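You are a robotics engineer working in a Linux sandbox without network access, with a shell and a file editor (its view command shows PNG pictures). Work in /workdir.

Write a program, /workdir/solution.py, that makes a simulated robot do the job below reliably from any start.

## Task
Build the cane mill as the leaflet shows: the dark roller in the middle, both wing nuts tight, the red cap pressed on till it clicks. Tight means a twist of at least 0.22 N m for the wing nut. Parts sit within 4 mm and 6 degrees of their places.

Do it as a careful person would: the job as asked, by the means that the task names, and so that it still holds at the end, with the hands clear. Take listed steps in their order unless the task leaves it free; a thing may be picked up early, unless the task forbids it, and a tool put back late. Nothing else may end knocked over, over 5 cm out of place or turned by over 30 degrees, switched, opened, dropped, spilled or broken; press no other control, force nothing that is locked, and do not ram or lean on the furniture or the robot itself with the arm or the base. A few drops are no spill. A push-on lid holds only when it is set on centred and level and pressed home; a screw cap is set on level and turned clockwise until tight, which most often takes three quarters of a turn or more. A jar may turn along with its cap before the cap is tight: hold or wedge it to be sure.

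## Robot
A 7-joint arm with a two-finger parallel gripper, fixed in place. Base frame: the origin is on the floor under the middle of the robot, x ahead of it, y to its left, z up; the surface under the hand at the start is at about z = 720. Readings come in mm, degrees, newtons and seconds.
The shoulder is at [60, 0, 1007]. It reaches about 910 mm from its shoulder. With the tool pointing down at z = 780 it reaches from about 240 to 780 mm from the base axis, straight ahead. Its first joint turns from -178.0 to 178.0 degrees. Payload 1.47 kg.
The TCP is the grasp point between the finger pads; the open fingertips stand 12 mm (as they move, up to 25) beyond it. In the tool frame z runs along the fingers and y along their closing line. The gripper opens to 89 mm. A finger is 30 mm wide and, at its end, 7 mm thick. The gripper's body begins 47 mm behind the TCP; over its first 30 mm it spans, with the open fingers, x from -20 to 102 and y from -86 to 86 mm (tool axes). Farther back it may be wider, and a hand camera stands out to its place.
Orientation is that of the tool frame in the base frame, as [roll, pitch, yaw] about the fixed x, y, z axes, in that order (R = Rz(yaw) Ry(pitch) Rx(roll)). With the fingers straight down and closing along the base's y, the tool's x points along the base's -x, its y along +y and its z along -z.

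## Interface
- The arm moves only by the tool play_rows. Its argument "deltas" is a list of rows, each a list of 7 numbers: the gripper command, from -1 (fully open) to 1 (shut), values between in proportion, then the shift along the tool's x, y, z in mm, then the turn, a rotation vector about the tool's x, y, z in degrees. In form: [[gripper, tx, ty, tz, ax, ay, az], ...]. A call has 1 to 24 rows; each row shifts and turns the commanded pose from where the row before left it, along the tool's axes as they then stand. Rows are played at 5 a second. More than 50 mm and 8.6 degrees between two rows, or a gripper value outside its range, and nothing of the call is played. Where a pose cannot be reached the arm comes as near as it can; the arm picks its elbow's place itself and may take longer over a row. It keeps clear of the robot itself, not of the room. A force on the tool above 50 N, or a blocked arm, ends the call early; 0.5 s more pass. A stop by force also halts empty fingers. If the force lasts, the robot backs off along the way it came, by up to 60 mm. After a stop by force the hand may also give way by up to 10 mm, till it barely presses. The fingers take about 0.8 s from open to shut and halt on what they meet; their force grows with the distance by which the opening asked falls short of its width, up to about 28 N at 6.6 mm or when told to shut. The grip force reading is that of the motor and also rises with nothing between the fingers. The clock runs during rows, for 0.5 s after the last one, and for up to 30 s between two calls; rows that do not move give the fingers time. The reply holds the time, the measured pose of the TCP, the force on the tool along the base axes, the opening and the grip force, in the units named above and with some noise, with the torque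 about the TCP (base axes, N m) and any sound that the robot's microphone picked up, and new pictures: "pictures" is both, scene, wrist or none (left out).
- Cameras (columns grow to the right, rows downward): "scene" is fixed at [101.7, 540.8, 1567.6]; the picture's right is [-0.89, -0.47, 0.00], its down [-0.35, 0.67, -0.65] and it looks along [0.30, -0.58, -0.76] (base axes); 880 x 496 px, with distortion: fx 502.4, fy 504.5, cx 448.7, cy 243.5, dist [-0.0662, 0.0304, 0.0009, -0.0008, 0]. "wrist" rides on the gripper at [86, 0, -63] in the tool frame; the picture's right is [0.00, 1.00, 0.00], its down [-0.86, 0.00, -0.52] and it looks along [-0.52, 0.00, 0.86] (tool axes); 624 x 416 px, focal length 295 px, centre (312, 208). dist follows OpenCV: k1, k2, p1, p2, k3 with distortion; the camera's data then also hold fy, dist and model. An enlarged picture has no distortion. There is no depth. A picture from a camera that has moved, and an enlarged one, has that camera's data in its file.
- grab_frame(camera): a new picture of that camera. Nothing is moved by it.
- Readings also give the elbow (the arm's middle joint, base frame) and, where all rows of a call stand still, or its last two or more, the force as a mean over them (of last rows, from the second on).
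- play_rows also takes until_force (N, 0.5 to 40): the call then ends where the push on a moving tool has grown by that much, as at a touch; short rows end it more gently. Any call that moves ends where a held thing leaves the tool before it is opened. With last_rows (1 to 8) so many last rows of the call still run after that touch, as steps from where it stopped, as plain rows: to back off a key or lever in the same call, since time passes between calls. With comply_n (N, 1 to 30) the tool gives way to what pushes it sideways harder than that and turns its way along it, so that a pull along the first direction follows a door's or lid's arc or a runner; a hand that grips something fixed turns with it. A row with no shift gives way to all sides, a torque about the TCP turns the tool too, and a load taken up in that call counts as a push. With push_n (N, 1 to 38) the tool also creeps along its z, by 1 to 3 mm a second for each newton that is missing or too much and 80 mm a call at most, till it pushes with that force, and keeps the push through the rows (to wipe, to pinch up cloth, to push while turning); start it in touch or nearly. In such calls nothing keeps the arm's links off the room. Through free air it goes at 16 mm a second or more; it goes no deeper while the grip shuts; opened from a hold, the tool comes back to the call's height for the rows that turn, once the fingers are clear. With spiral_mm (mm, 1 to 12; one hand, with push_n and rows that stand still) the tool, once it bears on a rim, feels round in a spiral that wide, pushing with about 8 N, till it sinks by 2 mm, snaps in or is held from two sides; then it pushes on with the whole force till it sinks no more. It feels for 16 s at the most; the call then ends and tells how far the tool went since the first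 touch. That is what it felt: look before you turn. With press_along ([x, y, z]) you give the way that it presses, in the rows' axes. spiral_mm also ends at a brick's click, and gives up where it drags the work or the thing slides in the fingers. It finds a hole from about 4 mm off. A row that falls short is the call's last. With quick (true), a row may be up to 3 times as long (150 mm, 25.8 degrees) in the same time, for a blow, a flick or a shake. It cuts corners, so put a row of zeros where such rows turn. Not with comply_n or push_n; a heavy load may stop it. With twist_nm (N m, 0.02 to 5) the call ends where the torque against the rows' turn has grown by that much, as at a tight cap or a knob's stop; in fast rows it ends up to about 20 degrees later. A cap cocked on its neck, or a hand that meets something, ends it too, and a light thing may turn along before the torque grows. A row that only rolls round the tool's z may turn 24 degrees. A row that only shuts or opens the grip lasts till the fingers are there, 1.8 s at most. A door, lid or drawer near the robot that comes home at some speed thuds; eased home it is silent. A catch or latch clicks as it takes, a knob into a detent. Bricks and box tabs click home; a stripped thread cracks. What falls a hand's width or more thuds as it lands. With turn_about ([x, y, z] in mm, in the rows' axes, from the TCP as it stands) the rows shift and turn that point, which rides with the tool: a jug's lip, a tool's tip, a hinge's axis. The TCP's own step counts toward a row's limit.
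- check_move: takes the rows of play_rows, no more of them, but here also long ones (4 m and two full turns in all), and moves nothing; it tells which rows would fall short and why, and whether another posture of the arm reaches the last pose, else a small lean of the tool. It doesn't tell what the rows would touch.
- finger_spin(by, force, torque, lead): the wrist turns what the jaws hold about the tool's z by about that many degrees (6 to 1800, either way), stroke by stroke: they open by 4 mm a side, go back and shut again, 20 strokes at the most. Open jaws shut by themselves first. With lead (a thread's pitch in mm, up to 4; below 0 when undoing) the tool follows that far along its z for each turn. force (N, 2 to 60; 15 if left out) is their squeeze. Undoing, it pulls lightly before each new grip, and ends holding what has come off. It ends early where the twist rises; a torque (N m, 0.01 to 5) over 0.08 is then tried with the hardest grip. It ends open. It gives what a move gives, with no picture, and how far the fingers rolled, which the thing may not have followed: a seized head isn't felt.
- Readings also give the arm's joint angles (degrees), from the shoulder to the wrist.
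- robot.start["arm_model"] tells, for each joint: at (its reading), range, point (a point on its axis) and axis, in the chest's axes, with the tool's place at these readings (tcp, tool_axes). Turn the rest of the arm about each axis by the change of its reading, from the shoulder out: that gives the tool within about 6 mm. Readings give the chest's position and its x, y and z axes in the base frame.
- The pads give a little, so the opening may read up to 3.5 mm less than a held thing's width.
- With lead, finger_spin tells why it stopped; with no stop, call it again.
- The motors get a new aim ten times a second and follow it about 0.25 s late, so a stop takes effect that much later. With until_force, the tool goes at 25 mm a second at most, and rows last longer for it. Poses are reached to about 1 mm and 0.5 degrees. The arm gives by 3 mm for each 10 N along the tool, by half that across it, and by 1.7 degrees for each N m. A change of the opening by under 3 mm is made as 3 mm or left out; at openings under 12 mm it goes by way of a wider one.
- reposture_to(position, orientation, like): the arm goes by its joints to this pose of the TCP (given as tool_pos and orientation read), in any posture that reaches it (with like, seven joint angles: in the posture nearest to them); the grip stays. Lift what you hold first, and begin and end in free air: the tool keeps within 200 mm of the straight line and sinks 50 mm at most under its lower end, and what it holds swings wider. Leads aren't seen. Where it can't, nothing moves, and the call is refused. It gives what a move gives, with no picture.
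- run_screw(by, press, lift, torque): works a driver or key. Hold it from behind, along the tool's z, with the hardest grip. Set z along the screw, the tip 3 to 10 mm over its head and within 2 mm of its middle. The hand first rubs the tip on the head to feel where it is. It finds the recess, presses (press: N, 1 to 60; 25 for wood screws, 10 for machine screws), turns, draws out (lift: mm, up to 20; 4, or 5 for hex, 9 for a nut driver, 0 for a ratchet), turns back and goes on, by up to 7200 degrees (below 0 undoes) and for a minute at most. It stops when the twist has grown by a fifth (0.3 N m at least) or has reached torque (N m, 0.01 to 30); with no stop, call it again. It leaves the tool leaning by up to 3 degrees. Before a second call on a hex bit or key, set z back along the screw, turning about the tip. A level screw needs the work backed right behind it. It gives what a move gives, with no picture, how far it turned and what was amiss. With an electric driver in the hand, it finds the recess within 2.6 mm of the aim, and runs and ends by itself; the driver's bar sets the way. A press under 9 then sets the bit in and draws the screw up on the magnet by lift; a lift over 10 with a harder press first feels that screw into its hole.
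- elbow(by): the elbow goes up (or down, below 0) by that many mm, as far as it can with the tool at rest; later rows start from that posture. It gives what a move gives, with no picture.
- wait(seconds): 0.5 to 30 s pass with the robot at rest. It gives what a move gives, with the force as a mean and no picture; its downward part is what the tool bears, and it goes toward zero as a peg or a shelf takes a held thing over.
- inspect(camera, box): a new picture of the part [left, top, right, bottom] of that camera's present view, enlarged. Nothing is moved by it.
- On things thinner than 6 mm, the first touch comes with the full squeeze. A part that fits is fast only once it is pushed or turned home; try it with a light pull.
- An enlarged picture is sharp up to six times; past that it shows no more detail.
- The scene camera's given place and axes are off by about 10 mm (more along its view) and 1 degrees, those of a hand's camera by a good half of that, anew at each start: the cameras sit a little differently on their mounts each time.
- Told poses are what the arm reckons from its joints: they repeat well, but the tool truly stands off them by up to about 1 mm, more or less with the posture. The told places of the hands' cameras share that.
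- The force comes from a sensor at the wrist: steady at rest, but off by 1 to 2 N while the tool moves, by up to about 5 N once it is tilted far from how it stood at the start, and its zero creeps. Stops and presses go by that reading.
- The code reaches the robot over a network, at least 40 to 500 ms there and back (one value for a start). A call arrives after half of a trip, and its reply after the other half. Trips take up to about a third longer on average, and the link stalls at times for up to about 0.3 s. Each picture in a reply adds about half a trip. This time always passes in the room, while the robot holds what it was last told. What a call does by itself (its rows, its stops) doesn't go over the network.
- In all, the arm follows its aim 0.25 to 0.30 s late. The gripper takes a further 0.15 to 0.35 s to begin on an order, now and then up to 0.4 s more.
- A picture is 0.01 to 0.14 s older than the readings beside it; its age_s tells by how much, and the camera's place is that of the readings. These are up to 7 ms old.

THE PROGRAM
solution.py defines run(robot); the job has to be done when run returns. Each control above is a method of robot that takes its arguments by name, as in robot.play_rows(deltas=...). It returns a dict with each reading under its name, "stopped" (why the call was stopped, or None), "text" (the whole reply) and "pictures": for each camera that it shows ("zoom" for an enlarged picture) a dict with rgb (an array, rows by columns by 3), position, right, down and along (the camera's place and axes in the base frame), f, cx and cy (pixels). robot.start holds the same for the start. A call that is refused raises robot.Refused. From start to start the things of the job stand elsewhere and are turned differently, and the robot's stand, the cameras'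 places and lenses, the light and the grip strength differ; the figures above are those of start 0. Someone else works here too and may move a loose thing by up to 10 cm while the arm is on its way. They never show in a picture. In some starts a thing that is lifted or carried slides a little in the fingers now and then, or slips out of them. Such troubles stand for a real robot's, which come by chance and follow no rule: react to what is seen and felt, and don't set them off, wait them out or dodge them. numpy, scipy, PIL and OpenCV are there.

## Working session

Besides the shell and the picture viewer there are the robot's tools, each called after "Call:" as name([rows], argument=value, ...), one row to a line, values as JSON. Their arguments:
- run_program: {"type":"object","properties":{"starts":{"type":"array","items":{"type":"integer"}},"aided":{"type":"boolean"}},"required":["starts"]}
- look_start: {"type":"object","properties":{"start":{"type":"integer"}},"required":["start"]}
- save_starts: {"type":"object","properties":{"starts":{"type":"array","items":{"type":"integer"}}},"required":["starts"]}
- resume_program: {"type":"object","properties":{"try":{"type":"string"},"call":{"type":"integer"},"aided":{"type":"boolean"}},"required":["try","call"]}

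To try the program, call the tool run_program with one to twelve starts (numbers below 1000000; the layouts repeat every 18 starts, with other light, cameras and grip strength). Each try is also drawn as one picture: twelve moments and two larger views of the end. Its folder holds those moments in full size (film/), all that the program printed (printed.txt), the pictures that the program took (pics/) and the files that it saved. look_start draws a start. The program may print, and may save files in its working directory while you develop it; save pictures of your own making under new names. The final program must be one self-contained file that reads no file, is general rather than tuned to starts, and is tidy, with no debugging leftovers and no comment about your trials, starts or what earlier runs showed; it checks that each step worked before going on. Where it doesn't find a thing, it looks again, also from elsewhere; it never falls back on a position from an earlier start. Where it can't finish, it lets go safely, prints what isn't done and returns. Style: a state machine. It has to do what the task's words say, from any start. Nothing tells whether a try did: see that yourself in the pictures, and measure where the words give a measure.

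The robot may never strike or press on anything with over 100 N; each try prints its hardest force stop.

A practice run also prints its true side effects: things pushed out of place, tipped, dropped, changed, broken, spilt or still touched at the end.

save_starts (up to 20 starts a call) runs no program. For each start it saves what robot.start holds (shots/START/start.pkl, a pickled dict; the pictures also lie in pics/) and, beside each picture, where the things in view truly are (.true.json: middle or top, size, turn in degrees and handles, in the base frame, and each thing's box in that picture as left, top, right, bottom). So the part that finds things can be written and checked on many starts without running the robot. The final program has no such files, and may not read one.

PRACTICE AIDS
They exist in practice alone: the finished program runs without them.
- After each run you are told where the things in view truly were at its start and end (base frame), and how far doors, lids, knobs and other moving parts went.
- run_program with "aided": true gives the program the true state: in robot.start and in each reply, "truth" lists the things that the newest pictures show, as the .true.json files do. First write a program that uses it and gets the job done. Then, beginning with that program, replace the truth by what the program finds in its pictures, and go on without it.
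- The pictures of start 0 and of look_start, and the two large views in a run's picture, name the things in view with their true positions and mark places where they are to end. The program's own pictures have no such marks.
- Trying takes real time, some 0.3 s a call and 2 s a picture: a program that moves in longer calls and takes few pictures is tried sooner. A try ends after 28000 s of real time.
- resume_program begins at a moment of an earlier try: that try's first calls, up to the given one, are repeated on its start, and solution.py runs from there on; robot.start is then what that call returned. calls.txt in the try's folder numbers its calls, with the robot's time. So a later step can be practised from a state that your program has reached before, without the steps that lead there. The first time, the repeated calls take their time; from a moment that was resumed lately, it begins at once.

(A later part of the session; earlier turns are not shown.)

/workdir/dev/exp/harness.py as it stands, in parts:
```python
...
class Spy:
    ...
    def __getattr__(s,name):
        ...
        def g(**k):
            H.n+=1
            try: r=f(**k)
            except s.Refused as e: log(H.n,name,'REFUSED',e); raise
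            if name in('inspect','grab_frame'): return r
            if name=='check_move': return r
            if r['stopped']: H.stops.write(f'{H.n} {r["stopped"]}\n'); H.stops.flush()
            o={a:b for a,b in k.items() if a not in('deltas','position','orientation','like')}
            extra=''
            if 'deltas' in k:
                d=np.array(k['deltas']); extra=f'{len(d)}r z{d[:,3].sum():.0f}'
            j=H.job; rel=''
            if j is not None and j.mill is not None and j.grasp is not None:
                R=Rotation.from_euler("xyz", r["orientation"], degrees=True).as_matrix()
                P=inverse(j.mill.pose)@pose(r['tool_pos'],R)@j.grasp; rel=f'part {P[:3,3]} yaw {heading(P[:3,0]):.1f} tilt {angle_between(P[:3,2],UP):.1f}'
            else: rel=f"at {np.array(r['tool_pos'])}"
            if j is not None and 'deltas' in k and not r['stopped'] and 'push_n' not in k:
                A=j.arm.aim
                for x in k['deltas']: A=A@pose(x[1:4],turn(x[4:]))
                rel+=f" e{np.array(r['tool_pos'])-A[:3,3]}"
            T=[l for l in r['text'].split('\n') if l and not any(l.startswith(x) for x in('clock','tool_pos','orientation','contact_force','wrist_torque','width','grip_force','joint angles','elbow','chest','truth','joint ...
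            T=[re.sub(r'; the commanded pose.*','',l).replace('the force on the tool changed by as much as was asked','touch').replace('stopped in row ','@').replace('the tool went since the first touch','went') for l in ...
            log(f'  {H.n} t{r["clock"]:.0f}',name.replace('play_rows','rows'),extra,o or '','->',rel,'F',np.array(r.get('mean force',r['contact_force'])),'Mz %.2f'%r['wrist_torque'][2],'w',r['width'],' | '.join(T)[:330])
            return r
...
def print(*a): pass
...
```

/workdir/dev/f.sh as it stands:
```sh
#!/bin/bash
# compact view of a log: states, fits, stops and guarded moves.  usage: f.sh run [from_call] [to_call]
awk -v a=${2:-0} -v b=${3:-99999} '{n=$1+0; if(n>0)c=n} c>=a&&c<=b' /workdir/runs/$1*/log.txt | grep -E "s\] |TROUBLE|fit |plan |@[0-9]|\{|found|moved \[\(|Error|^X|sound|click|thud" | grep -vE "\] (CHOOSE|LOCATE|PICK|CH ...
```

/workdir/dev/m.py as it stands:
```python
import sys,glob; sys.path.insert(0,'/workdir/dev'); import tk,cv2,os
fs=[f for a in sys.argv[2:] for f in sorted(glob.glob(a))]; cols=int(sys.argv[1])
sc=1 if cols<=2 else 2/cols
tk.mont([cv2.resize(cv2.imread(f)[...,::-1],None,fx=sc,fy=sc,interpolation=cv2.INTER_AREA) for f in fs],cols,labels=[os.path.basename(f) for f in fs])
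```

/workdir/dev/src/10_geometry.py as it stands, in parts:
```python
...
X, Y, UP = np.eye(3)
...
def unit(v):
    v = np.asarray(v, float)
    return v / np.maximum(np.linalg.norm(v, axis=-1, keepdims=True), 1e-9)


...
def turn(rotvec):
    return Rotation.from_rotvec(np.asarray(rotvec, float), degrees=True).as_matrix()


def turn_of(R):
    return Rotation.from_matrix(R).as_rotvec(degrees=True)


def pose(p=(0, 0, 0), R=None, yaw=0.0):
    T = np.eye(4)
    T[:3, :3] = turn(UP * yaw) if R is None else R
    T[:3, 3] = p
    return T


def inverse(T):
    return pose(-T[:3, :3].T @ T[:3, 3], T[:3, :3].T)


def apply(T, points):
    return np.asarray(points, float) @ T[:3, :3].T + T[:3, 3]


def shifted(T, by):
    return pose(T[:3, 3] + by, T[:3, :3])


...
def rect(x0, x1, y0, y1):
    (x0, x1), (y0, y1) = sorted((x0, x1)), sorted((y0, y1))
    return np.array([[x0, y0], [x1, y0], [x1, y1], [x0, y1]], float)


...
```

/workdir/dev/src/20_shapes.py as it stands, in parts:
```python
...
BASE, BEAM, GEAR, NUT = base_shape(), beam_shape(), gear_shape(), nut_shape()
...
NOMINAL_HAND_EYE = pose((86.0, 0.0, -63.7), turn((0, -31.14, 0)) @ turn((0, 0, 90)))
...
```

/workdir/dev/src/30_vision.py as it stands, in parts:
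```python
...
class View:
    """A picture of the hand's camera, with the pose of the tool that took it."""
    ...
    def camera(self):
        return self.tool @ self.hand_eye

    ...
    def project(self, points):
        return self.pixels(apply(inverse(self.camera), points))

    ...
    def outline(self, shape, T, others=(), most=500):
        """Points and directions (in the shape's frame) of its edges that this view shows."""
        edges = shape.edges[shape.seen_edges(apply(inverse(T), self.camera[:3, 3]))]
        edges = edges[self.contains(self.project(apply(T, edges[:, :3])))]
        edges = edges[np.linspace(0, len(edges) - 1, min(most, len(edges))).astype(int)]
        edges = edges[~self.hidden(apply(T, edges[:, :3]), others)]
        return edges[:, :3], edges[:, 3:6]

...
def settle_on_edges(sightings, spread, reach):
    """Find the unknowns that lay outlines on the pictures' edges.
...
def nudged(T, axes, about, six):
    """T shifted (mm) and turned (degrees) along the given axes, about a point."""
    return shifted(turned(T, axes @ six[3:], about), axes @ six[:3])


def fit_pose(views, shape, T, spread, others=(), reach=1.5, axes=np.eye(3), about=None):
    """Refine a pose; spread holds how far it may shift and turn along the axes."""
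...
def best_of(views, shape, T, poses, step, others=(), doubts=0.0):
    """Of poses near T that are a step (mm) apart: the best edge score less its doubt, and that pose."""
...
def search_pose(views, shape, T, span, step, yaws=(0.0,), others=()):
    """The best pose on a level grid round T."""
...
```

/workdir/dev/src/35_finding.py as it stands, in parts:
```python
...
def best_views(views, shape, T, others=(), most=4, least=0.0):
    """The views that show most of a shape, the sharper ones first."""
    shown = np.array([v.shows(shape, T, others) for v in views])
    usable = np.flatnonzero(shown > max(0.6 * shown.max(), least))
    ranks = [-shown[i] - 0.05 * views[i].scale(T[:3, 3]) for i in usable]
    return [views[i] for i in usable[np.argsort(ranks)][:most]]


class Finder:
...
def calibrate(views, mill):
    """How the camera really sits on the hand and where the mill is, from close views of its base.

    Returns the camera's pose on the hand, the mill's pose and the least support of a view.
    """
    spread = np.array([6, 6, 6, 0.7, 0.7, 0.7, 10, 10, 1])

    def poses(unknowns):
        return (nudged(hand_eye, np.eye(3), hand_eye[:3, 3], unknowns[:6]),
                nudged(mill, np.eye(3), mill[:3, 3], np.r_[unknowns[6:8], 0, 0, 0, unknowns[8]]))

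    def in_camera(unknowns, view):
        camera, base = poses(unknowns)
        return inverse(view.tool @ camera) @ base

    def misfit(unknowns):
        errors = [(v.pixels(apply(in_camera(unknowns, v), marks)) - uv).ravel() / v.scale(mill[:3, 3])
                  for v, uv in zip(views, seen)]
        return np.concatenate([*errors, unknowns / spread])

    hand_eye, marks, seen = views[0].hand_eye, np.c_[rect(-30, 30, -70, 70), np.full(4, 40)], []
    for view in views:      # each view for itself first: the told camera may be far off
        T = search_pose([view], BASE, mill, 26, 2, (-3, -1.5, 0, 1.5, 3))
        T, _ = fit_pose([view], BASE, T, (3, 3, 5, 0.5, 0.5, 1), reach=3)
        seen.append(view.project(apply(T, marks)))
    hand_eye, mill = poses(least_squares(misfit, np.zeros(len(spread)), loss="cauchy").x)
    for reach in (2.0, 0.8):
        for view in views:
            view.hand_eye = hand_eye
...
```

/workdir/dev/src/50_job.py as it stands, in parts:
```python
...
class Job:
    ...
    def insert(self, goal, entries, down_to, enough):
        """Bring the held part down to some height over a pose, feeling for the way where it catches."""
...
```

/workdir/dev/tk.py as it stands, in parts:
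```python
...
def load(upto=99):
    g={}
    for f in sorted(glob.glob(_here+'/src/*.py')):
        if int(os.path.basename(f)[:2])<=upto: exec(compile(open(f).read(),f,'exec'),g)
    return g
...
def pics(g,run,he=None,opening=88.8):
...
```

Call:
run_program(starts=[3,5,6])

```text
start 3: the program ran to its end; ended at 388 s after 250 calls; force stops 0; side effects: trio bush4 is still touched; picture: runs/023_start3/film.png
truly, at the start (base frame, mm): pale roller middle [293.0, 340.0, 786.0], turned 21.0 degrees; brass bush middle [459.0, 323.0, 731.0], turned 87.0 degrees; brass bush middle [651.0, -9.0, 731.0], turned 167.0 degrees; brass bush middle [473.0, 400.0, 731.0], turned 71.0 degrees; black pillar middle [657.0, -461.0, 757.0], turned -123.0 degrees; brass bush middle [658.0, 249.0, 731.0], turned -31.0 degrees; brass bush middle [386.0, 46.0, 731.0], turned -56.0 degrees; brass bush middle [343.0, 144.0, 731.0], turned 67.0 degrees; dark king roller middle [442.0, 138.0, 798.0], turned 144.0 degrees; red head beam middle [387.0, -360.0, 726.0], turned -81.0 degrees; yellow gear middle [545.0, -301.0, 731.0], turned 146.0 degrees; yellow gear middle [654.0, -262.0, 731.0], turned 5.0 degrees; black pillar middle [290.0, -268.0, 757.0], turned -165.0 degrees; yellow gear middle [361.0, -192.0, 731.0], turned 88.0 degrees; mill crank middle [283.0, -135.0, 751.0], turned 105.0 degrees; juice strainer middle [362.0, -97.0, 744.0], turned -77.0 degrees
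truly, at the end (base frame, mm): pale roller middle [293.0, 340.0, 786.0], turned 21.0 degrees; brass bush middle [459.0, 323.0, 731.0], turned 87.0 degrees; brass bush middle [651.0, -9.0, 731.0], turned 167.0 degrees; brass bush middle [473.0, 400.0, 731.0], turned 71.0 degrees; black pillar middle [657.0, -461.0, 757.0], turned -123.0 degrees; brass bush middle [531.0, -80.0, 762.0], turned -96.0 degrees; brass bush middle [527.0, -79.0, 785.0], turned -97.0 degrees; brass bush middle [343.0, 144.0, 731.0], turned 67.0 degrees; dark king roller middle [442.0, 138.0, 798.0], turned 144.0 degrees; red head beam middle [387.0, -360.0, 726.0], turned -81.0 degrees; yellow gear middle [545.0, -301.0, 731.0], turned 146.0 degrees; black pillar middle [290.0, -268.0, 757.0], turned -165.0 degrees; yellow gear middle [361.0, -192.0, 731.0], turned 88.0 degrees; mill crank middle [283.0, -135.0, 751.0], turned 105.0 degrees; juice strainer middle [481.0, -81.0, 774.0], turned -90.0 degrees; pale roller middle [345.0, 252.0, 786.0], turned -163.0 degrees
ENDED SystemError('the bush did not go in')
built 1 calls 250 real 701s cpu 128s

start 5: the program ran to its end; ended at 859 s after 529 calls; force stops 0; side effects: none; picture: runs/023_start5/film.png
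truly, at the start (base frame, mm): pale roller middle [657.0, 435.0, 786.0], turned 15.0 degrees; brass bush middle [686.0, 278.0, 731.0], turned 100.0 degrees; brass bush middle [315.0, 106.0, 731.0], turned -146.0 degrees; brass bush middle [334.0, -47.0, 731.0], turned -148.0 degrees; black pillar middle [302.0, -384.0, 757.0], turned 137.0 degrees; brass bush middle [406.0, 309.0, 731.0], turned 52.0 degrees; brass bush middle [319.0, 241.0, 731.0], turned 127.0 degrees; brass bush middle [341.0, 340.0, 731.0], turned -163.0 degrees; dark king roller middle [654.0, -45.0, 798.0], turned 148.0 degrees; red head beam middle [513.0, -420.0, 726.0], turned -178.0 degrees; yellow gear middle [415.0, -287.0, 731.0], turned 105.0 degrees; yellow gear middle [568.0, -323.0, 731.0], turned 92.0 degrees; black pillar middle [677.0, -243.0, 757.0], turned 118.0 degrees; yellow gear middle [507.0, -230.0, 731.0], turned 4.0 degrees; mill crank middle [315.0, -287.0, 751.0], turned 90.0 degrees; juice strainer middle [410.0, -90.0, 744.0], turned -106.0 degrees
truly, at the end (base frame, mm): pale roller middle [530.0, -81.0, 818.0], turned -75.0 degrees; brass bush middle [529.0, 22.0, 849.0], turned -111.0 degrees; brass bush middle [317.0, -97.0, 731.0], turned 117.0 degrees; black pillar middle [530.0, 77.0, 801.0], turned -98.0 degrees; brass bush middle [530.0, -30.0, 849.0], turned 158.0 degrees; dark king roller middle [530.0, -30.0, 830.0], turned 180.0 degrees; red head beam middle [530.0, -30.0, 845.0], turned 90.0 degrees; yellow gear middle [415.0, -287.0, 731.0], turned 105.0 degrees; yellow gear middle [568.0, -323.0, 731.0], turned 92.0 degrees; black pillar middle [530.0, -136.0, 801.0], turned 88.0 degrees; yellow gear middle [507.0, -230.0, 731.0], turned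 4.0 degrees; mill crank middle [315.0, -287.0, 751.0], turned 90.0 degrees; juice strainer middle [480.0, -31.0, 765.0], turned 90.0 degrees; pale roller middle [530.0, 21.0, 819.0], turned -167.0 degrees; wing nut middle [394.0, 157.0, 729.0], turned -53.0 degrees; wing nut middle [290.0, -160.0, 729.0], turned 119.0 degrees
ENDED SystemError('the bush cannot be taken')
built 12 calls 529 real 1586s cpu 387s

start 6: the program ran to its end; ended at 1282 s after 718 calls; force stops 0; side effects: none; picture: runs/023_start6/film.png
truly, at the start (base frame, mm): pale roller middle [595.0, 472.0, 786.0], turned -160.0 degrees; brass bush middle [237.0, 368.0, 731.0], turned 21.0 degrees; brass bush middle [596.0, 218.0, 731.0], turned -5.0 degrees; brass bush middle [275.0, 271.0, 731.0], turned 105.0 degrees; black pillar middle [607.0, -364.0, 757.0], turned 109.0 degrees; brass bush middle [348.0, 70.0, 731.0], turned 157.0 degrees; brass bush middle [592.0, 355.0, 731.0], turned -90.0 degrees; brass bush middle [263.0, 15.0, 731.0], turned -44.0 degrees; dark king roller middle [413.0, 164.0, 798.0], turned -123.0 degrees; red head beam middle [461.0, -425.0, 726.0], turned 77.0 degrees; yellow gear middle [557.0, -260.0, 731.0], turned -87.0 degrees; yellow gear middle [344.0, -211.0, 731.0], turned -66.0 degrees; black pillar middle [388.0, -81.0, 757.0], turned -159.0 degrees; yellow gear middle [295.0, -472.0, 731.0], turned 102.0 degrees; mill crank middle [313.0, -363.0, 751.0], turned -134.0 degrees; juice strainer middle [316.0, -89.0, 744.0], turned -71.0 degrees
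truly, at the end (base frame, mm): pale roller middle [481.0, -81.0, 818.0], turned 105.0 degrees; brass bush middle [480.0, 21.0, 849.0], turned 24.0 degrees; black pillar middle [480.0, 77.0, 801.0], turned -156.0 degrees; brass bush middle [481.0, -30.0, 849.0], turned 127.0 degrees; brass bush middle [481.0, -81.0, 849.0], turned -88.0 degrees; dark king roller middle [481.0, -30.0, 830.0], turned -180.0 degrees; red head beam middle [480.0, -30.0, 845.0], turned 90.0 degrees; yellow gear middle [557.0, -260.0, 731.0], turned -87.0 degrees; yellow gear middle [344.0, -211.0, 731.0], turned -66.0 degrees; black pillar middle [480.0, -135.0, 801.0], turned -83.0 degrees; yellow gear middle [295.0, -472.0, 731.0], turned 102.0 degrees; mill crank middle [313.0, -363.0, 751.0], turned -134.0 degrees; juice strainer middle [431.0, -30.0, 765.0], turned -90.0 degrees; pale roller middle [480.0, 21.0, 819.0], turned -76.0 degrees; wing nut middle [559.0, 141.0, 728.0], turned 152.0 degrees; wing nut middle [462.0, 344.0, 729.0], turned -148.0 degrees
ENDED SystemError('the wing nut cannot be taken')
built 13 calls 718 real 2069s cpu 194s
```

```bash
cd /workdir/dev; for s in 3 5 6; do echo "== $s"; grep -E "TROUBLE|found|moved \[\(|left the tool|spiral" ../runs/023_start$s/log.txt | sed -E 's/ t[0-9]+ rows//; s/; the commanded pose.*//' | cut -c1-190; done; ./f.sh 023_start3 60 125
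```

```text
== 3
  found 22 missing []
  84 review rack0.38 bush0.46 wing0.48 moved [(rack, array([570.2, 218.2, 734.]))]
84 TROUBLE in locate: a rack is not where it was
  94 review bush0.40 dark0.44 bush0.51 moved [(bush, array([657.9, 244.4, 731.5]))]
  found [rack [571.8 148.3 734.]@0, bush [660. 249.6 731.5]@0] missing []
118 TROUBLE in check: the bush is not in its place
  128 review red_0.33 dark0.42 wing0.47 moved [(red cap, array([562.2, -396.8, 726.2]))]
  found [red cap [569.1 -389.9 726.2]@0] missing [bush]
  171 review red_0.27 bush0.41 pill0.53 moved [(red cap, array([569.1, -389.9, 726.2]))]
  found [red cap [567.2 -393.6 726.2]@0] missing [bush]
  found [] missing [bush]
  216 review wing0.27 stra0.58 pale0.61 moved [(wing nut, array([424.5, -110.2, 729.3]))]
216 TROUBLE in locate: a wing nut is not where it was
  found [wing nut [427.6 -110.3 729.3]@90] missing [bush]
  244 5r z0 {push_n: 9, spiral_mm: 2.5} -> part [1.5 2.9 45.7] yaw 149.6 tilt 0.3 F [-0.7 -0.1 7.4] Mz -0.02 w 29.50 went: [0.0, 2.8, -0.4]
  247 5r z0 {push_n: 9, spiral_mm: 2.5} -> part [3.1 2.7 45.4] yaw 150.0 tilt 0.4 F [-0.4 0. 7.5] Mz 0.02 w 29.50 went: [-0.4, 2.4, -0.1]
  250 5r z0 {push_n: 9, spiral_mm: 2.5} -> part [1. 0. 45.3] yaw 149.9 tilt 0.7 F [-0.7 0.3 7.2] Mz 0.02 w 29.50 went: [-2.0, -0.6, -0.2]
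250 TROUBLE in seat: the bush did not go in
 if len(s.troubles)>=MAX_TROUBLE: raise SystemError(str(e))
== 5
  found 22 missing []
135 reposture_to REFUSED it found no way there; nothing moved
135 TROUBLE in locate: reposture_to was refused: it found no way there; nothing moved
  found [bush [332.8 -46.6 731.5]@0] missing []
  156 9r z-225 -> part [-196.6 -16.7 181.3] yaw 168.8 tilt 0.3 F [-0.3 -0.3 -0.4] Mz 0.00 w 0.00 @7: the held thing left the tool
156 TROUBLE in pick: the way up was stopped (stopped in row 7: the held thing left the tool
  found [bush [315.5 -96.7 731.5]@180] missing []
400 TROUBLE in choose: the bush cannot be taken
  found [] missing []
443 TROUBLE in choose: the bush cannot be taken
  found [] missing []
486 TROUBLE in choose: the bush cannot be taken
  found [] missing []
529 TROUBLE in choose: the bush cannot be taken
 if len(s.troubles)>=MAX_TROUBLE: raise SystemError(str(e))
== 6
  found 22 missing []
61 reposture_to REFUSED it found no way there; nothing moved
61 TROUBLE in locate: reposture_to was refused: it found no way there; nothing moved
  found [strainer [316.4 -87.7 743.6]@0] missing []
  103 9r z-225 -> part [115. 248.7 73.8] yaw -151.2 tilt 0.1 F [0. 0.3 -0.7] Mz -0.01 w 0.00 @5: the held thing left the tool
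103 TROUBLE in pick: the way up was stopped (stopped in row 5: the held thing left the tool
  found [bush [595.5 220.1 732.6]@1] missing []
  400 5r z0 {push_n: 9, spiral_mm: 2.5} -> part [1.1 51.6 125.8] yaw -133.5 tilt 0.4 F [-0.3 -0.1 7.] Mz -0.14 w 29.70 went: [0.3, 0.2, -5.1]
  490 t965 reposture_to -> part [-10.4 150.4 253.3] yaw -145.7 tilt 0.1 F [1.3 -3.5 -0.6] Mz -0.01 w 0.00 heard: thud | stopped: the held thing left the tool
490 TROUBLE in seat: a move over the table was stopped (the held thing left the tool
  found [wing nut [737.6 582.8 732.1]@0] missing []
535 TROUBLE in set_down: the wing nut left the hand
  found [] missing [wing nut]
  589 review wing0.16 gear0.86 cran0.87 moved [(wing nut, array([737.6, 582.8, 732.1]))]
  found [] missing [wing nut]
  found [] missing [wing nut]
632 TROUBLE in choose: no wing nut was found
  found [wing nut [462.8 346. 729.3]@90] missing [wing nut]
  found [] missing [wing nut]
718 TROUBLE in choose: the wing nut cannot be taken
 if len(s.troubles)>=MAX_TROUBLE: raise SystemError(str(e))
  found 22 missing []
  plan strainer [361. -98.7 738.5]@2 build=True g0 hc2.4 c3.5 lean 2/0 spin 62/79 to [480.5 -80.4 792.3]
  66 fit strainer s 0.62 d(tool) [2.3 0.5 0.6]
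  66 fit strainer s 0.98 d(tool) [-0. -0. -0.]
71 [243s] SEAT strainer
  74 fit strainer s 0.65 d(tool) [-2.1 -0.7 -0.5]
  76 12r z30 {uf: 5} -> part [-49.2 0.7 34.8] yaw 90.2 tilt 0.2 F [0.1 0.8 0.8] Mz 0.02 w 4.00 @8: touch
  77 8r z14 {uf: 9} -> part [-49.4 0.7 34.8] yaw 90.2 tilt 0.2 F [0.4 0.8 0.9] Mz 0.00 w 4.00 @3: touch
  81 fit strainer s 0.40 d(tool) [-0.1 -0.1 -0.1]
  plan bush [657.9 244.4 731.5]@0 build=True g0 hc0.0 c0.9 lean 0/0 spin -6/20 to [530. -80.3 791.2]
  84 review rack0.38 bush0.46 wing0.48 moved [(rack, array([570.2, 218.2, 734.]))]
84 TROUBLE in locate: a rack is not where it was
84 [280s] RECOVER middle lower bush
84 [280s] SEARCH middle lower bush
  94 review bush0.40 dark0.44 bush0.51 moved [(bush, array([657.9, 244.4, 731.5]))]
  found [rack [571.8 148.3 734.]@0, bush [660. 249.6 731.5]@0] missing []
  plan bush [660. 249.6 731.5]@0 build=True g0 hc0.0 c0.9 lean 0/0 spin 4/20 to [530. -80.3 791.2]
  100 fit bush s 0.47 d(tool) [1.7 -0.9 1.2]
  100 fit bush s 0.58 d(tool) [0. -0. 0.]
105 [324s] SEAT middle lower bush
  108 fit bush s 0.82 d(tool) [0.2 -0.5 6.6]
  110 7r z11 {uf: 5} -> part [0.1 0.3 39.9] yaw 149.8 tilt 0.2 e[0.2 0.2 -0.4] F [0.1 0.2 -0.4] Mz 0.01 w 31.70 
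111 [340s] PRESS middle lower bush
  114 13r z20 {uf: 3} -> at [530.5 -80.6 798.5] F [0.3 0.2 0.6] Mz 0.00 w 17.60 @12: touch
  118 fit bush s 0.85 d(tool) [0.2 -0.5 6.]
118 TROUBLE in check: the bush is not in its place
118 [352s] RECOVER middle lower bush
118 [352s] SEARCH middle lower bush
```

```bash
cd /workdir/runs; grep -h "^ he\| he " 02[23]_start[356]/log.txt; ls 023_start3/pics | sed -n '70,100p' | tr '\n' ' '; python ../dev/m.py 3 '023_start3/ov_0066*' '023_start3/ov_0074*' '023_start3/ov_0081*' '023_start3/ov_0100*' '023_start3/ov_0108*' '023_start3/ov_0118*'
```

```text
  he [-0.7 -5.9 -13.] mill [529.5 -79.9 720.] 0.14
  he [-4.7 1.3 8.2] mill [529. -29.6 720.] -0.02
  he [-4.7 1.3 8.2] mill [529. -29.6 720.] -0.02
  he [-5.2 1.3 -2.2] mill [480.6 -29.1 720.] -0.02
  he [-5.2 1.3 -2.2] mill [480.6 -29.1 720.] -0.02
  he [-5.2 1.3 -2.2] mill [480.6 -29.1 720.] -0.02
  he [3. -7.9 -2.3] mill [530. -80.3 720.] 0.15
  he [3. -7.9 -2.3] mill [530. -80.3 720.] 0.15
  he [-4.7 1.4 8.3] mill [528.9 -29.7 720.] -0.03
  he [-4.7 1.4 8.3] mill [528.9 -29.7 720.] -0.03
  he [-4.7 1.4 8.3] mill [528.9 -29.7 720.] -0.03
  he [-4.7 1.4 8.3] mill [528.9 -29.7 720.] -0.03
  he [-4.8 1.3 -2.] mill [480.7 -29.2 720.] -0.02
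  he [-4.8 1.3 -2.] mill [480.7 -29.2 720.] -0.02
  he [-4.8 1.3 -2.] mill [480.7 -29.2 720.] -0.02
048_zoom.png 052_zoom.json 052_zoom.png 053_zoom.json 053_zoom.png 057_zoom.json 057_zoom.png 058_zoom.json 058_zoom.png 061_zoom.json 061_zoom.png 062_zoom.json 062_zoom.png 066_zoom.json 066_zoom.png 067_zoom.json 067_zoom.png 071_wrist.json 071_wrist.png 072_zoom.json 072_zoom.png 076_zoom.json 076_zoom.png 086_zoom.json 086_zoom.png 095_zoom.json 095_zoom.png 099_wrist.json 099_wrist.png 102_wrist.json 102_wrist.png 
```

View /tmp/a.png

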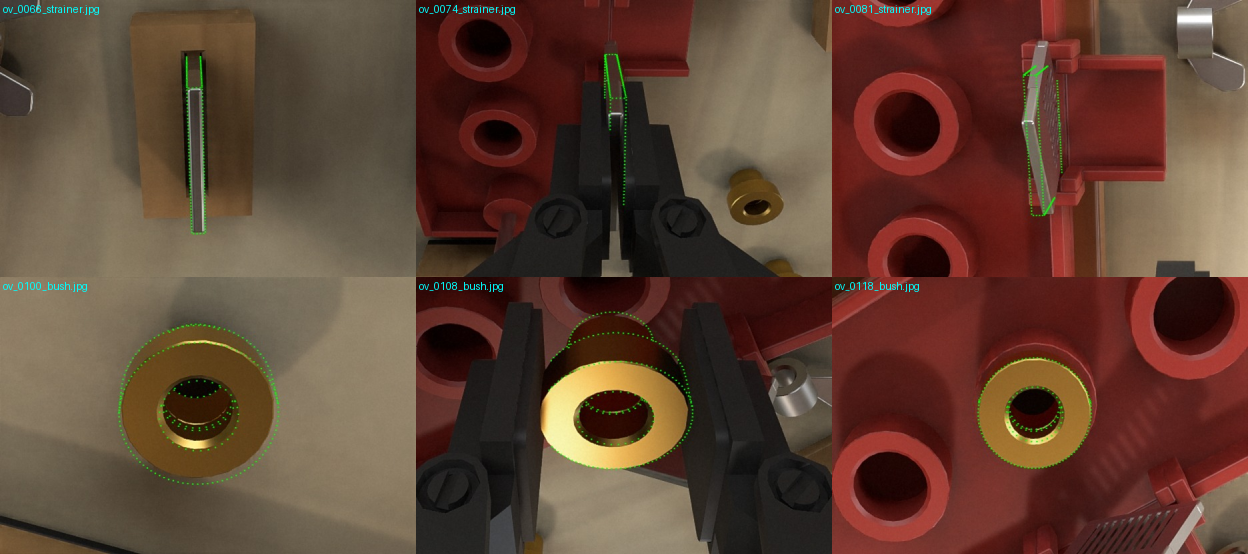

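```bash
cd /workdir/dev; ls ../runs/023_start3/pics | grep png | sed -n '30,52p' | tr '\n' ' '; echo; cat > caltest.py <<'EOF'
import sys; sys.path.insert(0,'/workdir/dev'); import tk,pickle,numpy as np,glob,time,cv2,os
cv2.setNumThreads(1)
G=tk.load(); globals().update(G); np.set_printoptions(precision=1,suppress=True,linewidth=200)
def unpack(L,he):
    out=[]
    for d in L:
        v=View(dict(rgb=cv2.imdecode(d['rgb'],1),f=d['f'],cx=d['centre'][0]+.5,cy=d['centre'][1]+.5,right=X,down=Y,along=UP,position=(0,0,0)),he,d['opening']); v.tool=d['tool']; out.append(v)
    return out
if __name__=='__main__':
  rng=np.random.default_rng(1)
  for run,ref in (('023_start3','022_start3'),('023_start5',)*2,('023_start6',)*2):
    d=pickle.load(open(sorted(glob.glob(f'/workdir/runs/{ref}/snap_*.pkl'),key=os.path.getmtime)[0],'rb')); he=d['he']; M=d['things'][0][1]
    P=tk.pics(G,run); names=[n for n in P if 44<int(n[:3])<64 and 'zoom' in n][-8:]; close=[P[n] for n in names]
    sw=unpack(pickle.load(open(f'/workdir/runs/{run}/sweep1.pkl','rb')),he)
    close=best_views(sw,BASE,M,most=3)+close
    for k in range(int(sys.argv[1])):
        he0=NOMINAL_HAND_EYE if k==0 else he@pose(rng.normal(size=3)*(6,6,11),turn(rng.normal(size=3)*0.7))
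        for v in close: v.hand_eye=he0
        t=time.time(); h,m,s=calibrate(close,nudged(M,np.eye(3),M[:3,3],np.r_[rng.normal(size=2)*7,0,0,0,rng.normal()]))
        print(run,(inverse(he)@he0)[:3,3],'->',h[:3,3]-NOMINAL_HAND_EYE[:3,3],turn_of(h[:3,:3]@he[:3,:3].T)*10,m[:2,3],np.round(s,2),f'{time.time()-t:.0f}s')
EOF
OMP_NUM_THREADS=1 python caltest.py 4
```

```text
040_zoom.png 041_zoom.png 044_zoom.png 045_zoom.png 047_zoom.png 048_zoom.png 052_zoom.png 053_zoom.png 057_zoom.png 058_zoom.png 061_zoom.png 062_zoom.png 066_zoom.png 067_zoom.png 071_wrist.png 072_zoom.png 076_zoom.png 086_zoom.png 095_zoom.png 099_wrist.png 102_wrist.png 103_zoom.png 106_wrist.png 
023_start3 [ 5.9 -7.3 10.7] -> [ 2.8 -5.  -3.9] [-0.6 -7.7 -0.5] [530.8 -80.4] 0.0 8s
023_start3 [-7.8  5.4  4.9] -> [ -0.9  -5.5 -12.9] [0.6 0.4 0.4] [529.4 -79.9] 0.0 5s
023_start3 [-4.4 -1.  -5.3] -> [ -0.9  -5.5 -12.9] [0.6 0.4 0.4] [529.4 -79.9] 0.0 6s
023_start3 [-1.7  7.8 11.1] -> [ -0.9  -5.4 -12.9] [0.7 0.5 0.4] [529.4 -79.9] 0.0 6s
023_start5 [-1.4  0.3 -9.5] -> [-4.7  1.3  8.4] [-0.2 -0.  -0.1] [528.9 -29.7] 0.0 7s
023_start5 [12.3  3.9  7.3] -> [-4.7  1.3  8.4] [-0.2 -0.  -0.1] [528.9 -29.7] 0.0 6s
023_start5 [-0.4 -5.7 -1.1] -> [-4.7  1.3  8.4] [-0.2 -0.  -0.1] [528.9 -29.7] 0.0 6s
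023_start5 [-4.9  4.4 -5.5] -> [-4.7  1.3  8.4] [-0.2 -0.  -0.1] [528.9 -29.7] 0.0 6s
023_start6 [-1.3 -5.1 -0.8] -> [-4.7  1.1 -2. ] [-0.2 -0.1 -0.1] [480.7 -29.1] 0.0 6s
023_start6 [-6.6  1.2 -5.1] -> [-4.7  1.1 -2. ] [-0.2 -0.1 -0.1] [480.7 -29.1] 0.0 5s
023_start6 [-4.9  4.5  2.8] -> [-4.7  1.1 -2. ] [-0.2 -0.1 -0.1] [480.7 -29.1] 0.0 5s
023_start6 [  1.2  -9.8 -13.1] -> [-4.6  1.1 -2. ] [-0.2 -0.1 -0.1] [480.7 -29.1] 0.0 5s
```

```bash
cd /workdir/dev; python - <<'EOF'
p='src/35_finding.py'; s=open(p).read()
a=s.index('    hand_eye, marks, seen = views[0].hand_eye')
s=s[:a]+'''    hand_eye, marks = views[0].hand_eye, np.c_[rect(-30, 30, -70, 70), np.full(4, 40)]
    for span, lifts in ((26, range(-24, 25, 8)), (10, range(-8, 9, 4))):
        seen = []
        for view in views:      # each view for itself first: the told camera may be far off
            view.hand_eye, ray = hand_eye, unit(view.camera[:3, 3] - mill[:3, 3])
            starts = [search_pose([view], BASE, shifted(mill, ray * lift), span, 2, (-2, 0, 2))
                      for lift in lifts]
            T = best_of([view], BASE, mill, starts, 2)[1]
            T, _ = fit_pose([view], BASE, T, (3, 3, 5, 0.5, 0.5, 1), reach=3)
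            seen.append(view.project(apply(T, marks)))
        hand_eye, mill = poses(least_squares(misfit, np.zeros(len(spread)), loss="cauchy").x)
    for reach in (2.0, 0.8):
        for view in views:
            view.hand_eye = hand_eye
        sightings = [(v, *v.outline(BASE, mill), functools.partial(in_camera, view=v)) for v in views]
        unknowns, support = settle_on_edges(sightings, spread, reach)
        hand_eye, mill = poses(unknowns)
    return hand_eye, mill, float(np.mean(support))


'''
s=s.replace("the mill's pose and the least support of a view","the mill's pose and how much of its outline is there")
open(p,'w').write(s)
EOF
sed -i 's/if 44<int(n\[:3\])<64/if 44<int(n[:3])<60/' caltest.py; OMP_NUM_THREADS=1 python caltest.py 6
```

```text
023_start3 [ 5.9 -7.3 10.7] -> [ -0.4  -5.6 -13.7] [-0.1  0.1  0.5] [529.8 -79.8] 0.77 18s
023_start3 [-7.8  5.4  4.9] -> [ -0.4  -5.5 -13.7] [-0.1  0.1  0.5] [529.8 -79.8] 0.77 16s
023_start3 [-4.4 -1.  -5.3] -> [ -0.4  -5.5 -13.7] [-0.1  0.1  0.5] [529.8 -79.8] 0.77 18s
023_start3 [-1.7  7.8 11.1] -> [ -0.4  -5.5 -13.7] [-0.1  0.1  0.5] [529.8 -79.8] 0.77 21s
023_start3 [12.7 -6.7 -4.2] -> [ -0.4  -5.6 -13.7] [-0.1  0.1  0.5] [529.8 -79.8] 0.77 19s
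023_start3 [ 0.7 -7.4 -7.5] -> [ -0.4  -5.6 -13.7] [-0.1  0.1  0.5] [529.8 -79.8] 0.77 19s
023_start5 [-1.4  0.3 -9.5] -> [-4.6  1.6  8.1] [ 0.1  0.2 -0. ] [529.1 -29.6] 0.74 20s
023_start5 [-4.9  4.4 -5.5] -> [-4.6  1.6  8.1] [ 0.1  0.2 -0. ] [529.1 -29.6] 0.74 20s
023_start5 [  0.3   1.6 -10.8] -> [-4.6  1.6  8. ] [ 0.1  0.2 -0. ] [529.1 -29.6] 0.74 20s
023_start5 [ 1.5  7.3 -3.3] -> [-4.6  1.6  8.1] [ 0.1  0.2 -0. ] [529.1 -29.6] 0.74 15s
023_start5 [-0.7 -2.7  8.5] -> [-4.6  1.6  8. ] [ 0.1  0.2 -0. ] [529.1 -29.6] 0.74 17s
023_start5 [-0.   2.7  5.2] -> [-4.6  1.6  8.1] [ 0.1  0.2 -0. ] [529.1 -29.6] 0.74 20s
023_start6 [-1.3 -5.1 -0.8] -> [-4.8  1.2 -2. ] [-0.3  0.2 -0.1] [480.7 -29.1] 0.78 21s
023_start6 [ 2.  -3.9  9.5] -> [-4.8  1.2 -2. ] [-0.3  0.2 -0.1] [480.7 -29.1] 0.78 20s
023_start6 [10.5 -0.7 -7.6] -> [-4.8  1.2 -2. ] [-0.2  0.2 -0.1] [480.7 -29.1] 0.78 21s
023_start6 [ 2.8 -6.2  7.3] -> [-4.8  1.2 -2. ] [-0.3  0.2 -0.1] [480.7 -29.1] 0.78 21s
023_start6 [-7.5  3.5 -9.2] -> [-4.8  1.2 -2. ] [-0.2  0.2 -0.1] [480.7 -29.1] 0.78 22s
023_start6 [ -5.1  -1.9 -10.5] -> [-4.8  1.2 -2. ] [-0.2  0.2 -0.1] [480.7 -29.1] 0.78 22s
```

```bash
cd /workdir/dev; W=150 ./f.sh 023_start6 160 440 | grep -v "fit .* d(tool) \[-\?0\.\? -\?0\.\? -\?0\.\?\]" | grep -vE "plan|uf: 3" | sed -E 's/ e\[[^]]*\]//; s/ F \[[^]]*\]//'
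```

```text
160 [459s] PRESS left lower bush
  164 12r z0 {push_n: 15, comply_n: 2} -> at [481.6 22. 806.7] Mz 0.00 w 18.30 
  165 12r z0 {push_n: 26, comply_n: 2} -> at [481.6 21.9 799.4] Mz 0.01 w 12.90 
  169 fit bush s 0.82 d(tool) [0.3 0.2 -0.6]
  176 fit bush s 0.78 d(tool) [-0.4 -0.7 -0.6]
  176 fit bush s 0.85 d(tool) [-0. 0.1 0.]
181 [516s] SEAT right lower bush
  184 fit bush s 0.87 d(tool) [-0.4 -1.2 -1.1]
  186 6r z11 {uf: 5} -> part [0.3 -51.3 43.3] yaw 119.8 tilt 0.1 Mz 0.01 w 29.10 @5: touch
  187 4r z3 {uf: 9} -> part [0.3 -51.3 43.3] yaw 119.8 tilt 0.1 Mz -0.01 w 29.10 
188 [535s] PRESS right lower bush
  192 12r z0 {push_n: 15, comply_n: 2} -> at [482.5 -80.7 805.8] Mz -0.01 w 18.00 
  193 12r z0 {push_n: 26, comply_n: 2} -> at [482.9 -80.7 798.4] Mz 0.01 w 18.30 
  197 fit bush s 0.83 d(tool) [-0. -0.8 -0.3]
  204 fit dark_roller s 0.85 d(tool) [-0.1 0.2 -0.3]
  204 fit dark_roller s 0.87 d(tool) [-0.1 0. -0.]
209 [591s] SEAT middle roller
  212 fit dark_roller s 0.83 d(tool) [0.5 -0.5 -0.9]
  214 12r z32 {uf: 5} -> part [0.2 -0.3 33.3] yaw 180.0 tilt 0.2 Mz 0.00 w 9.60 @11: touch
  218 fit dark_roller s 0.85 d(tool) [0.7 -0.4 -0.6]
  225 fit pale_roller s 0.86 d(tool) [-0.2 -0.4 -0.1]
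230 [648s] SEAT left roller
  233 fit pale_roller s 0.84 d(tool) [-0.2 -0.8 -1.6]
  235 13r z32 {uf: 5} -> part [-0.3 50.7 34.6] yaw 105.1 tilt 0.2 Mz 0.00 w 9.60 @10: touch
  236 7r z8 {uf: 9} -> part [0.2 50.6 34.6] yaw 105.1 tilt 0.2 Mz 0.00 w 9.60 @4: touch
  240 fit pale_roller s 0.90 d(tool) [0.1 -1. -3.7]
  247 fit pale_roller s 0.72 d(tool) [-0.2 -0.4 -0.4]
  247 fit pale_roller s 0.85 d(tool) [0.1 0.1 0.]
252 [710s] SET_DOWN right roller
  255 fit pale_roller s 0.59 d(tool) [0.7 -0.1 0.4]
  257 13r z32 {uf: 5} -> part [39.4 305.5 29.8] yaw -149.9 tilt 0.2 Mz -0.01 w 9.60 @5: touch
  258 12r z28 {uf: 9} -> part [40.2 306.2 10.3] yaw -149.9 tilt 0.1 Mz 0.00 w 9.60 @10: touch
  267 fit pale_roller s 0.72 d(tool) [-1. 0.1 0.2]
  267 fit pale_roller s 0.74 d(tool) [0.1 -0.1 0.]
272 [761s] SEAT right roller
  275 fit pale_roller s 0.85 d(tool) [-0.2 -0.8 -1.2]
  277 12r z32 {uf: 5} -> part [0.2 -51.1 35.8] yaw 104.9 tilt 0.2 Mz -0.01 w 9.60 @9: touch
  278 7r z10 {uf: 9} -> part [-0.2 -50.7 36.] yaw 104.9 tilt 0.1 Mz 0.00 w 9.60 @4: touch
  282 fit pale_roller s 0.86 d(tool) [0.1 -0.9 -1.9]
  289 fit pillar s 0.76 d(tool) [0.3 -0.3 -0.1]
294 [815s] SEAT left pillar
  297 fit pillar s 0.86 d(tool) [1.1 0.3 -0.5]
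  299 24r z105 {uf: 5} -> part [-0.4 105.5 44.7] yaw -120.1 tilt 0.4 Mz 0.00 w 24.90 
  300 4r z3 {uf: 5} -> part [-0.4 105.5 44.7] yaw -120.1 tilt 0.4 Mz -0.01 w 24.90 @3: touch
  304 fit pillar s 0.92 d(tool) [0.8 -0.2 1.]
  311 fit pillar s 0.77 d(tool) [0.4 0.3 -0.8]
  311 fit pillar s 0.80 d(tool) [-0.4 -0.2 0.]
316 [870s] SEAT right pillar
  319 fit pillar s 0.83 d(tool) [0.5 -1.2 0.6]
  321 24r z105 {uf: 5} -> part [-0.5 -105.1 44.9] yaw 120.1 tilt 0.0 Mz -0.01 w 23.10 
  322 4r z3 {uf: 5} -> part [-0.7 -104.9 44.3] yaw 120.1 tilt 0.0 Mz -0.01 w 23.10 @4: touch
  326 fit pillar s 0.94 d(tool) [-0.1 -0.7 -2.4]
  333 fit head_beam s 0.77 d(tool) [0.6 -0.7 0.5]
  333 fit head_beam s 0.85 d(tool) [0.3 -0.2 -0.]
338 [932s] SEAT head beam
  341 fit head_beam s 0.70 d(tool) [0.2 -1.1 0.2]
  343 24r z78 {uf: 5} -> part [0.3 0.5 119.4] yaw 89.9 tilt 0.1 Mz 0.00 w 42.00 @23: touch
  347 fit head_beam s 0.83 d(tool) [-0.2 -0.8 -0.]
  354 fit bush s 0.81 d(tool) [-0. 0.2 -0.4]
  354 fit bush s 0.84 d(tool) [-0.1 0. -0.]
359 [991s] SEAT middle upper bush
  362 fit bush s 0.87 d(tool) [0.5 -0.5 -0.6]
  363 fit x s 0.93 d(tool) [0.5 -0.1 -0.1]
  365 16r z47 {uf: 5} -> part [1.2 0.2 147.3] yaw 180.0 tilt 0.1 Mz -0.02 w 31.50 
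  367 11r z20 {uf: 5} -> part [0.7 -0.3 130.1] yaw 180.0 tilt 0.1 Mz -0.02 w 31.50 @10: touch
  368 4r z3 {uf: 9} -> part [0.8 -0.3 130.1] yaw 180.0 tilt 0.1 Mz -0.01 w 31.50 
369 [1033s] PRESS middle upper bush
  373 12r z0 {push_n: 15, comply_n: 2} -> at [482.2 -29.6 893.2] Mz 0.01 w 18.30 
  374 12r z0 {push_n: 26, comply_n: 2} -> at [482.5 -29.6 884.5] Mz -0.03 w 19.20 
  378 fit bush s 0.89 d(tool) [0.7 -0.6 -0.8]
  385 fit bush s 0.77 d(tool) [0.4 -0.1 0.1]
  385 fit bush s 0.85 d(tool) [0.1 0.2 0.]
390 [1111s] SEAT left upper bush
  393 fit bush s 0.83 d(tool) [0.8 -0.1 -0.7]
  394 fit x s 0.94 d(tool) [0.8 0.1 -0.3]
  396 9r z23 {uf: 5} -> part [0.8 51.5 147.3] yaw -135.2 tilt 0.3 Mz -0.01 w 29.70 
  398 11r z20 {uf: 5} -> part [0.2 50.8 130.9] yaw -135.2 tilt 0.2 Mz -0.02 w 29.70 @10: touch
  399 4r z4 {uf: 9} -> part [0.4 50.9 130.9] yaw -135.2 tilt 0.2 Mz -0.03 w 29.70 
  400 5r z0 {push_n: 9, spiral_mm: 2.5} -> part [1.1 51.6 125.8] yaw -133.5 tilt 0.4 Mz -0.14 w 29.70 went: [0.3, 0.2, -5.1]
  401 2r z0 {uf: 5} -> part [1.1 51.6 125.8] yaw -133.4 tilt 0.4 Mz -0.13 w 29.70 
402 [1263s] PRESS left upper bush
  406 12r z0 {push_n: 15, comply_n: 2} -> at [480.8 20.1 890.6] Mz 0.01 w 18.00 
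  407 12r z0 {push_n: 26, comply_n: 2} -> at [480.7 19.9 885.3] Mz 0.00 w 18.00 
  411 fit bush s 0.93 d(tool) [0.3 -0.3 -0.5]
  418 fit bush s 0.84 d(tool) [0.3 0.6 -0.3]
423 [1350s] SET_DOWN right upper bush
  426 fit bush s 0.80 d(tool) [0.6 -0.9 -1.]
  428 7r z11 {uf: 5} -> part [-3. -388.6 1.7] yaw 134.9 tilt 0.2 Mz 0.00 w 31.50 @6: touch
  437 fit bush s 0.76 d(tool) [-0.2 -1.2 0.6]
  437 fit bush s 0.86 d(tool) [0.2 0.1 -0.]
```

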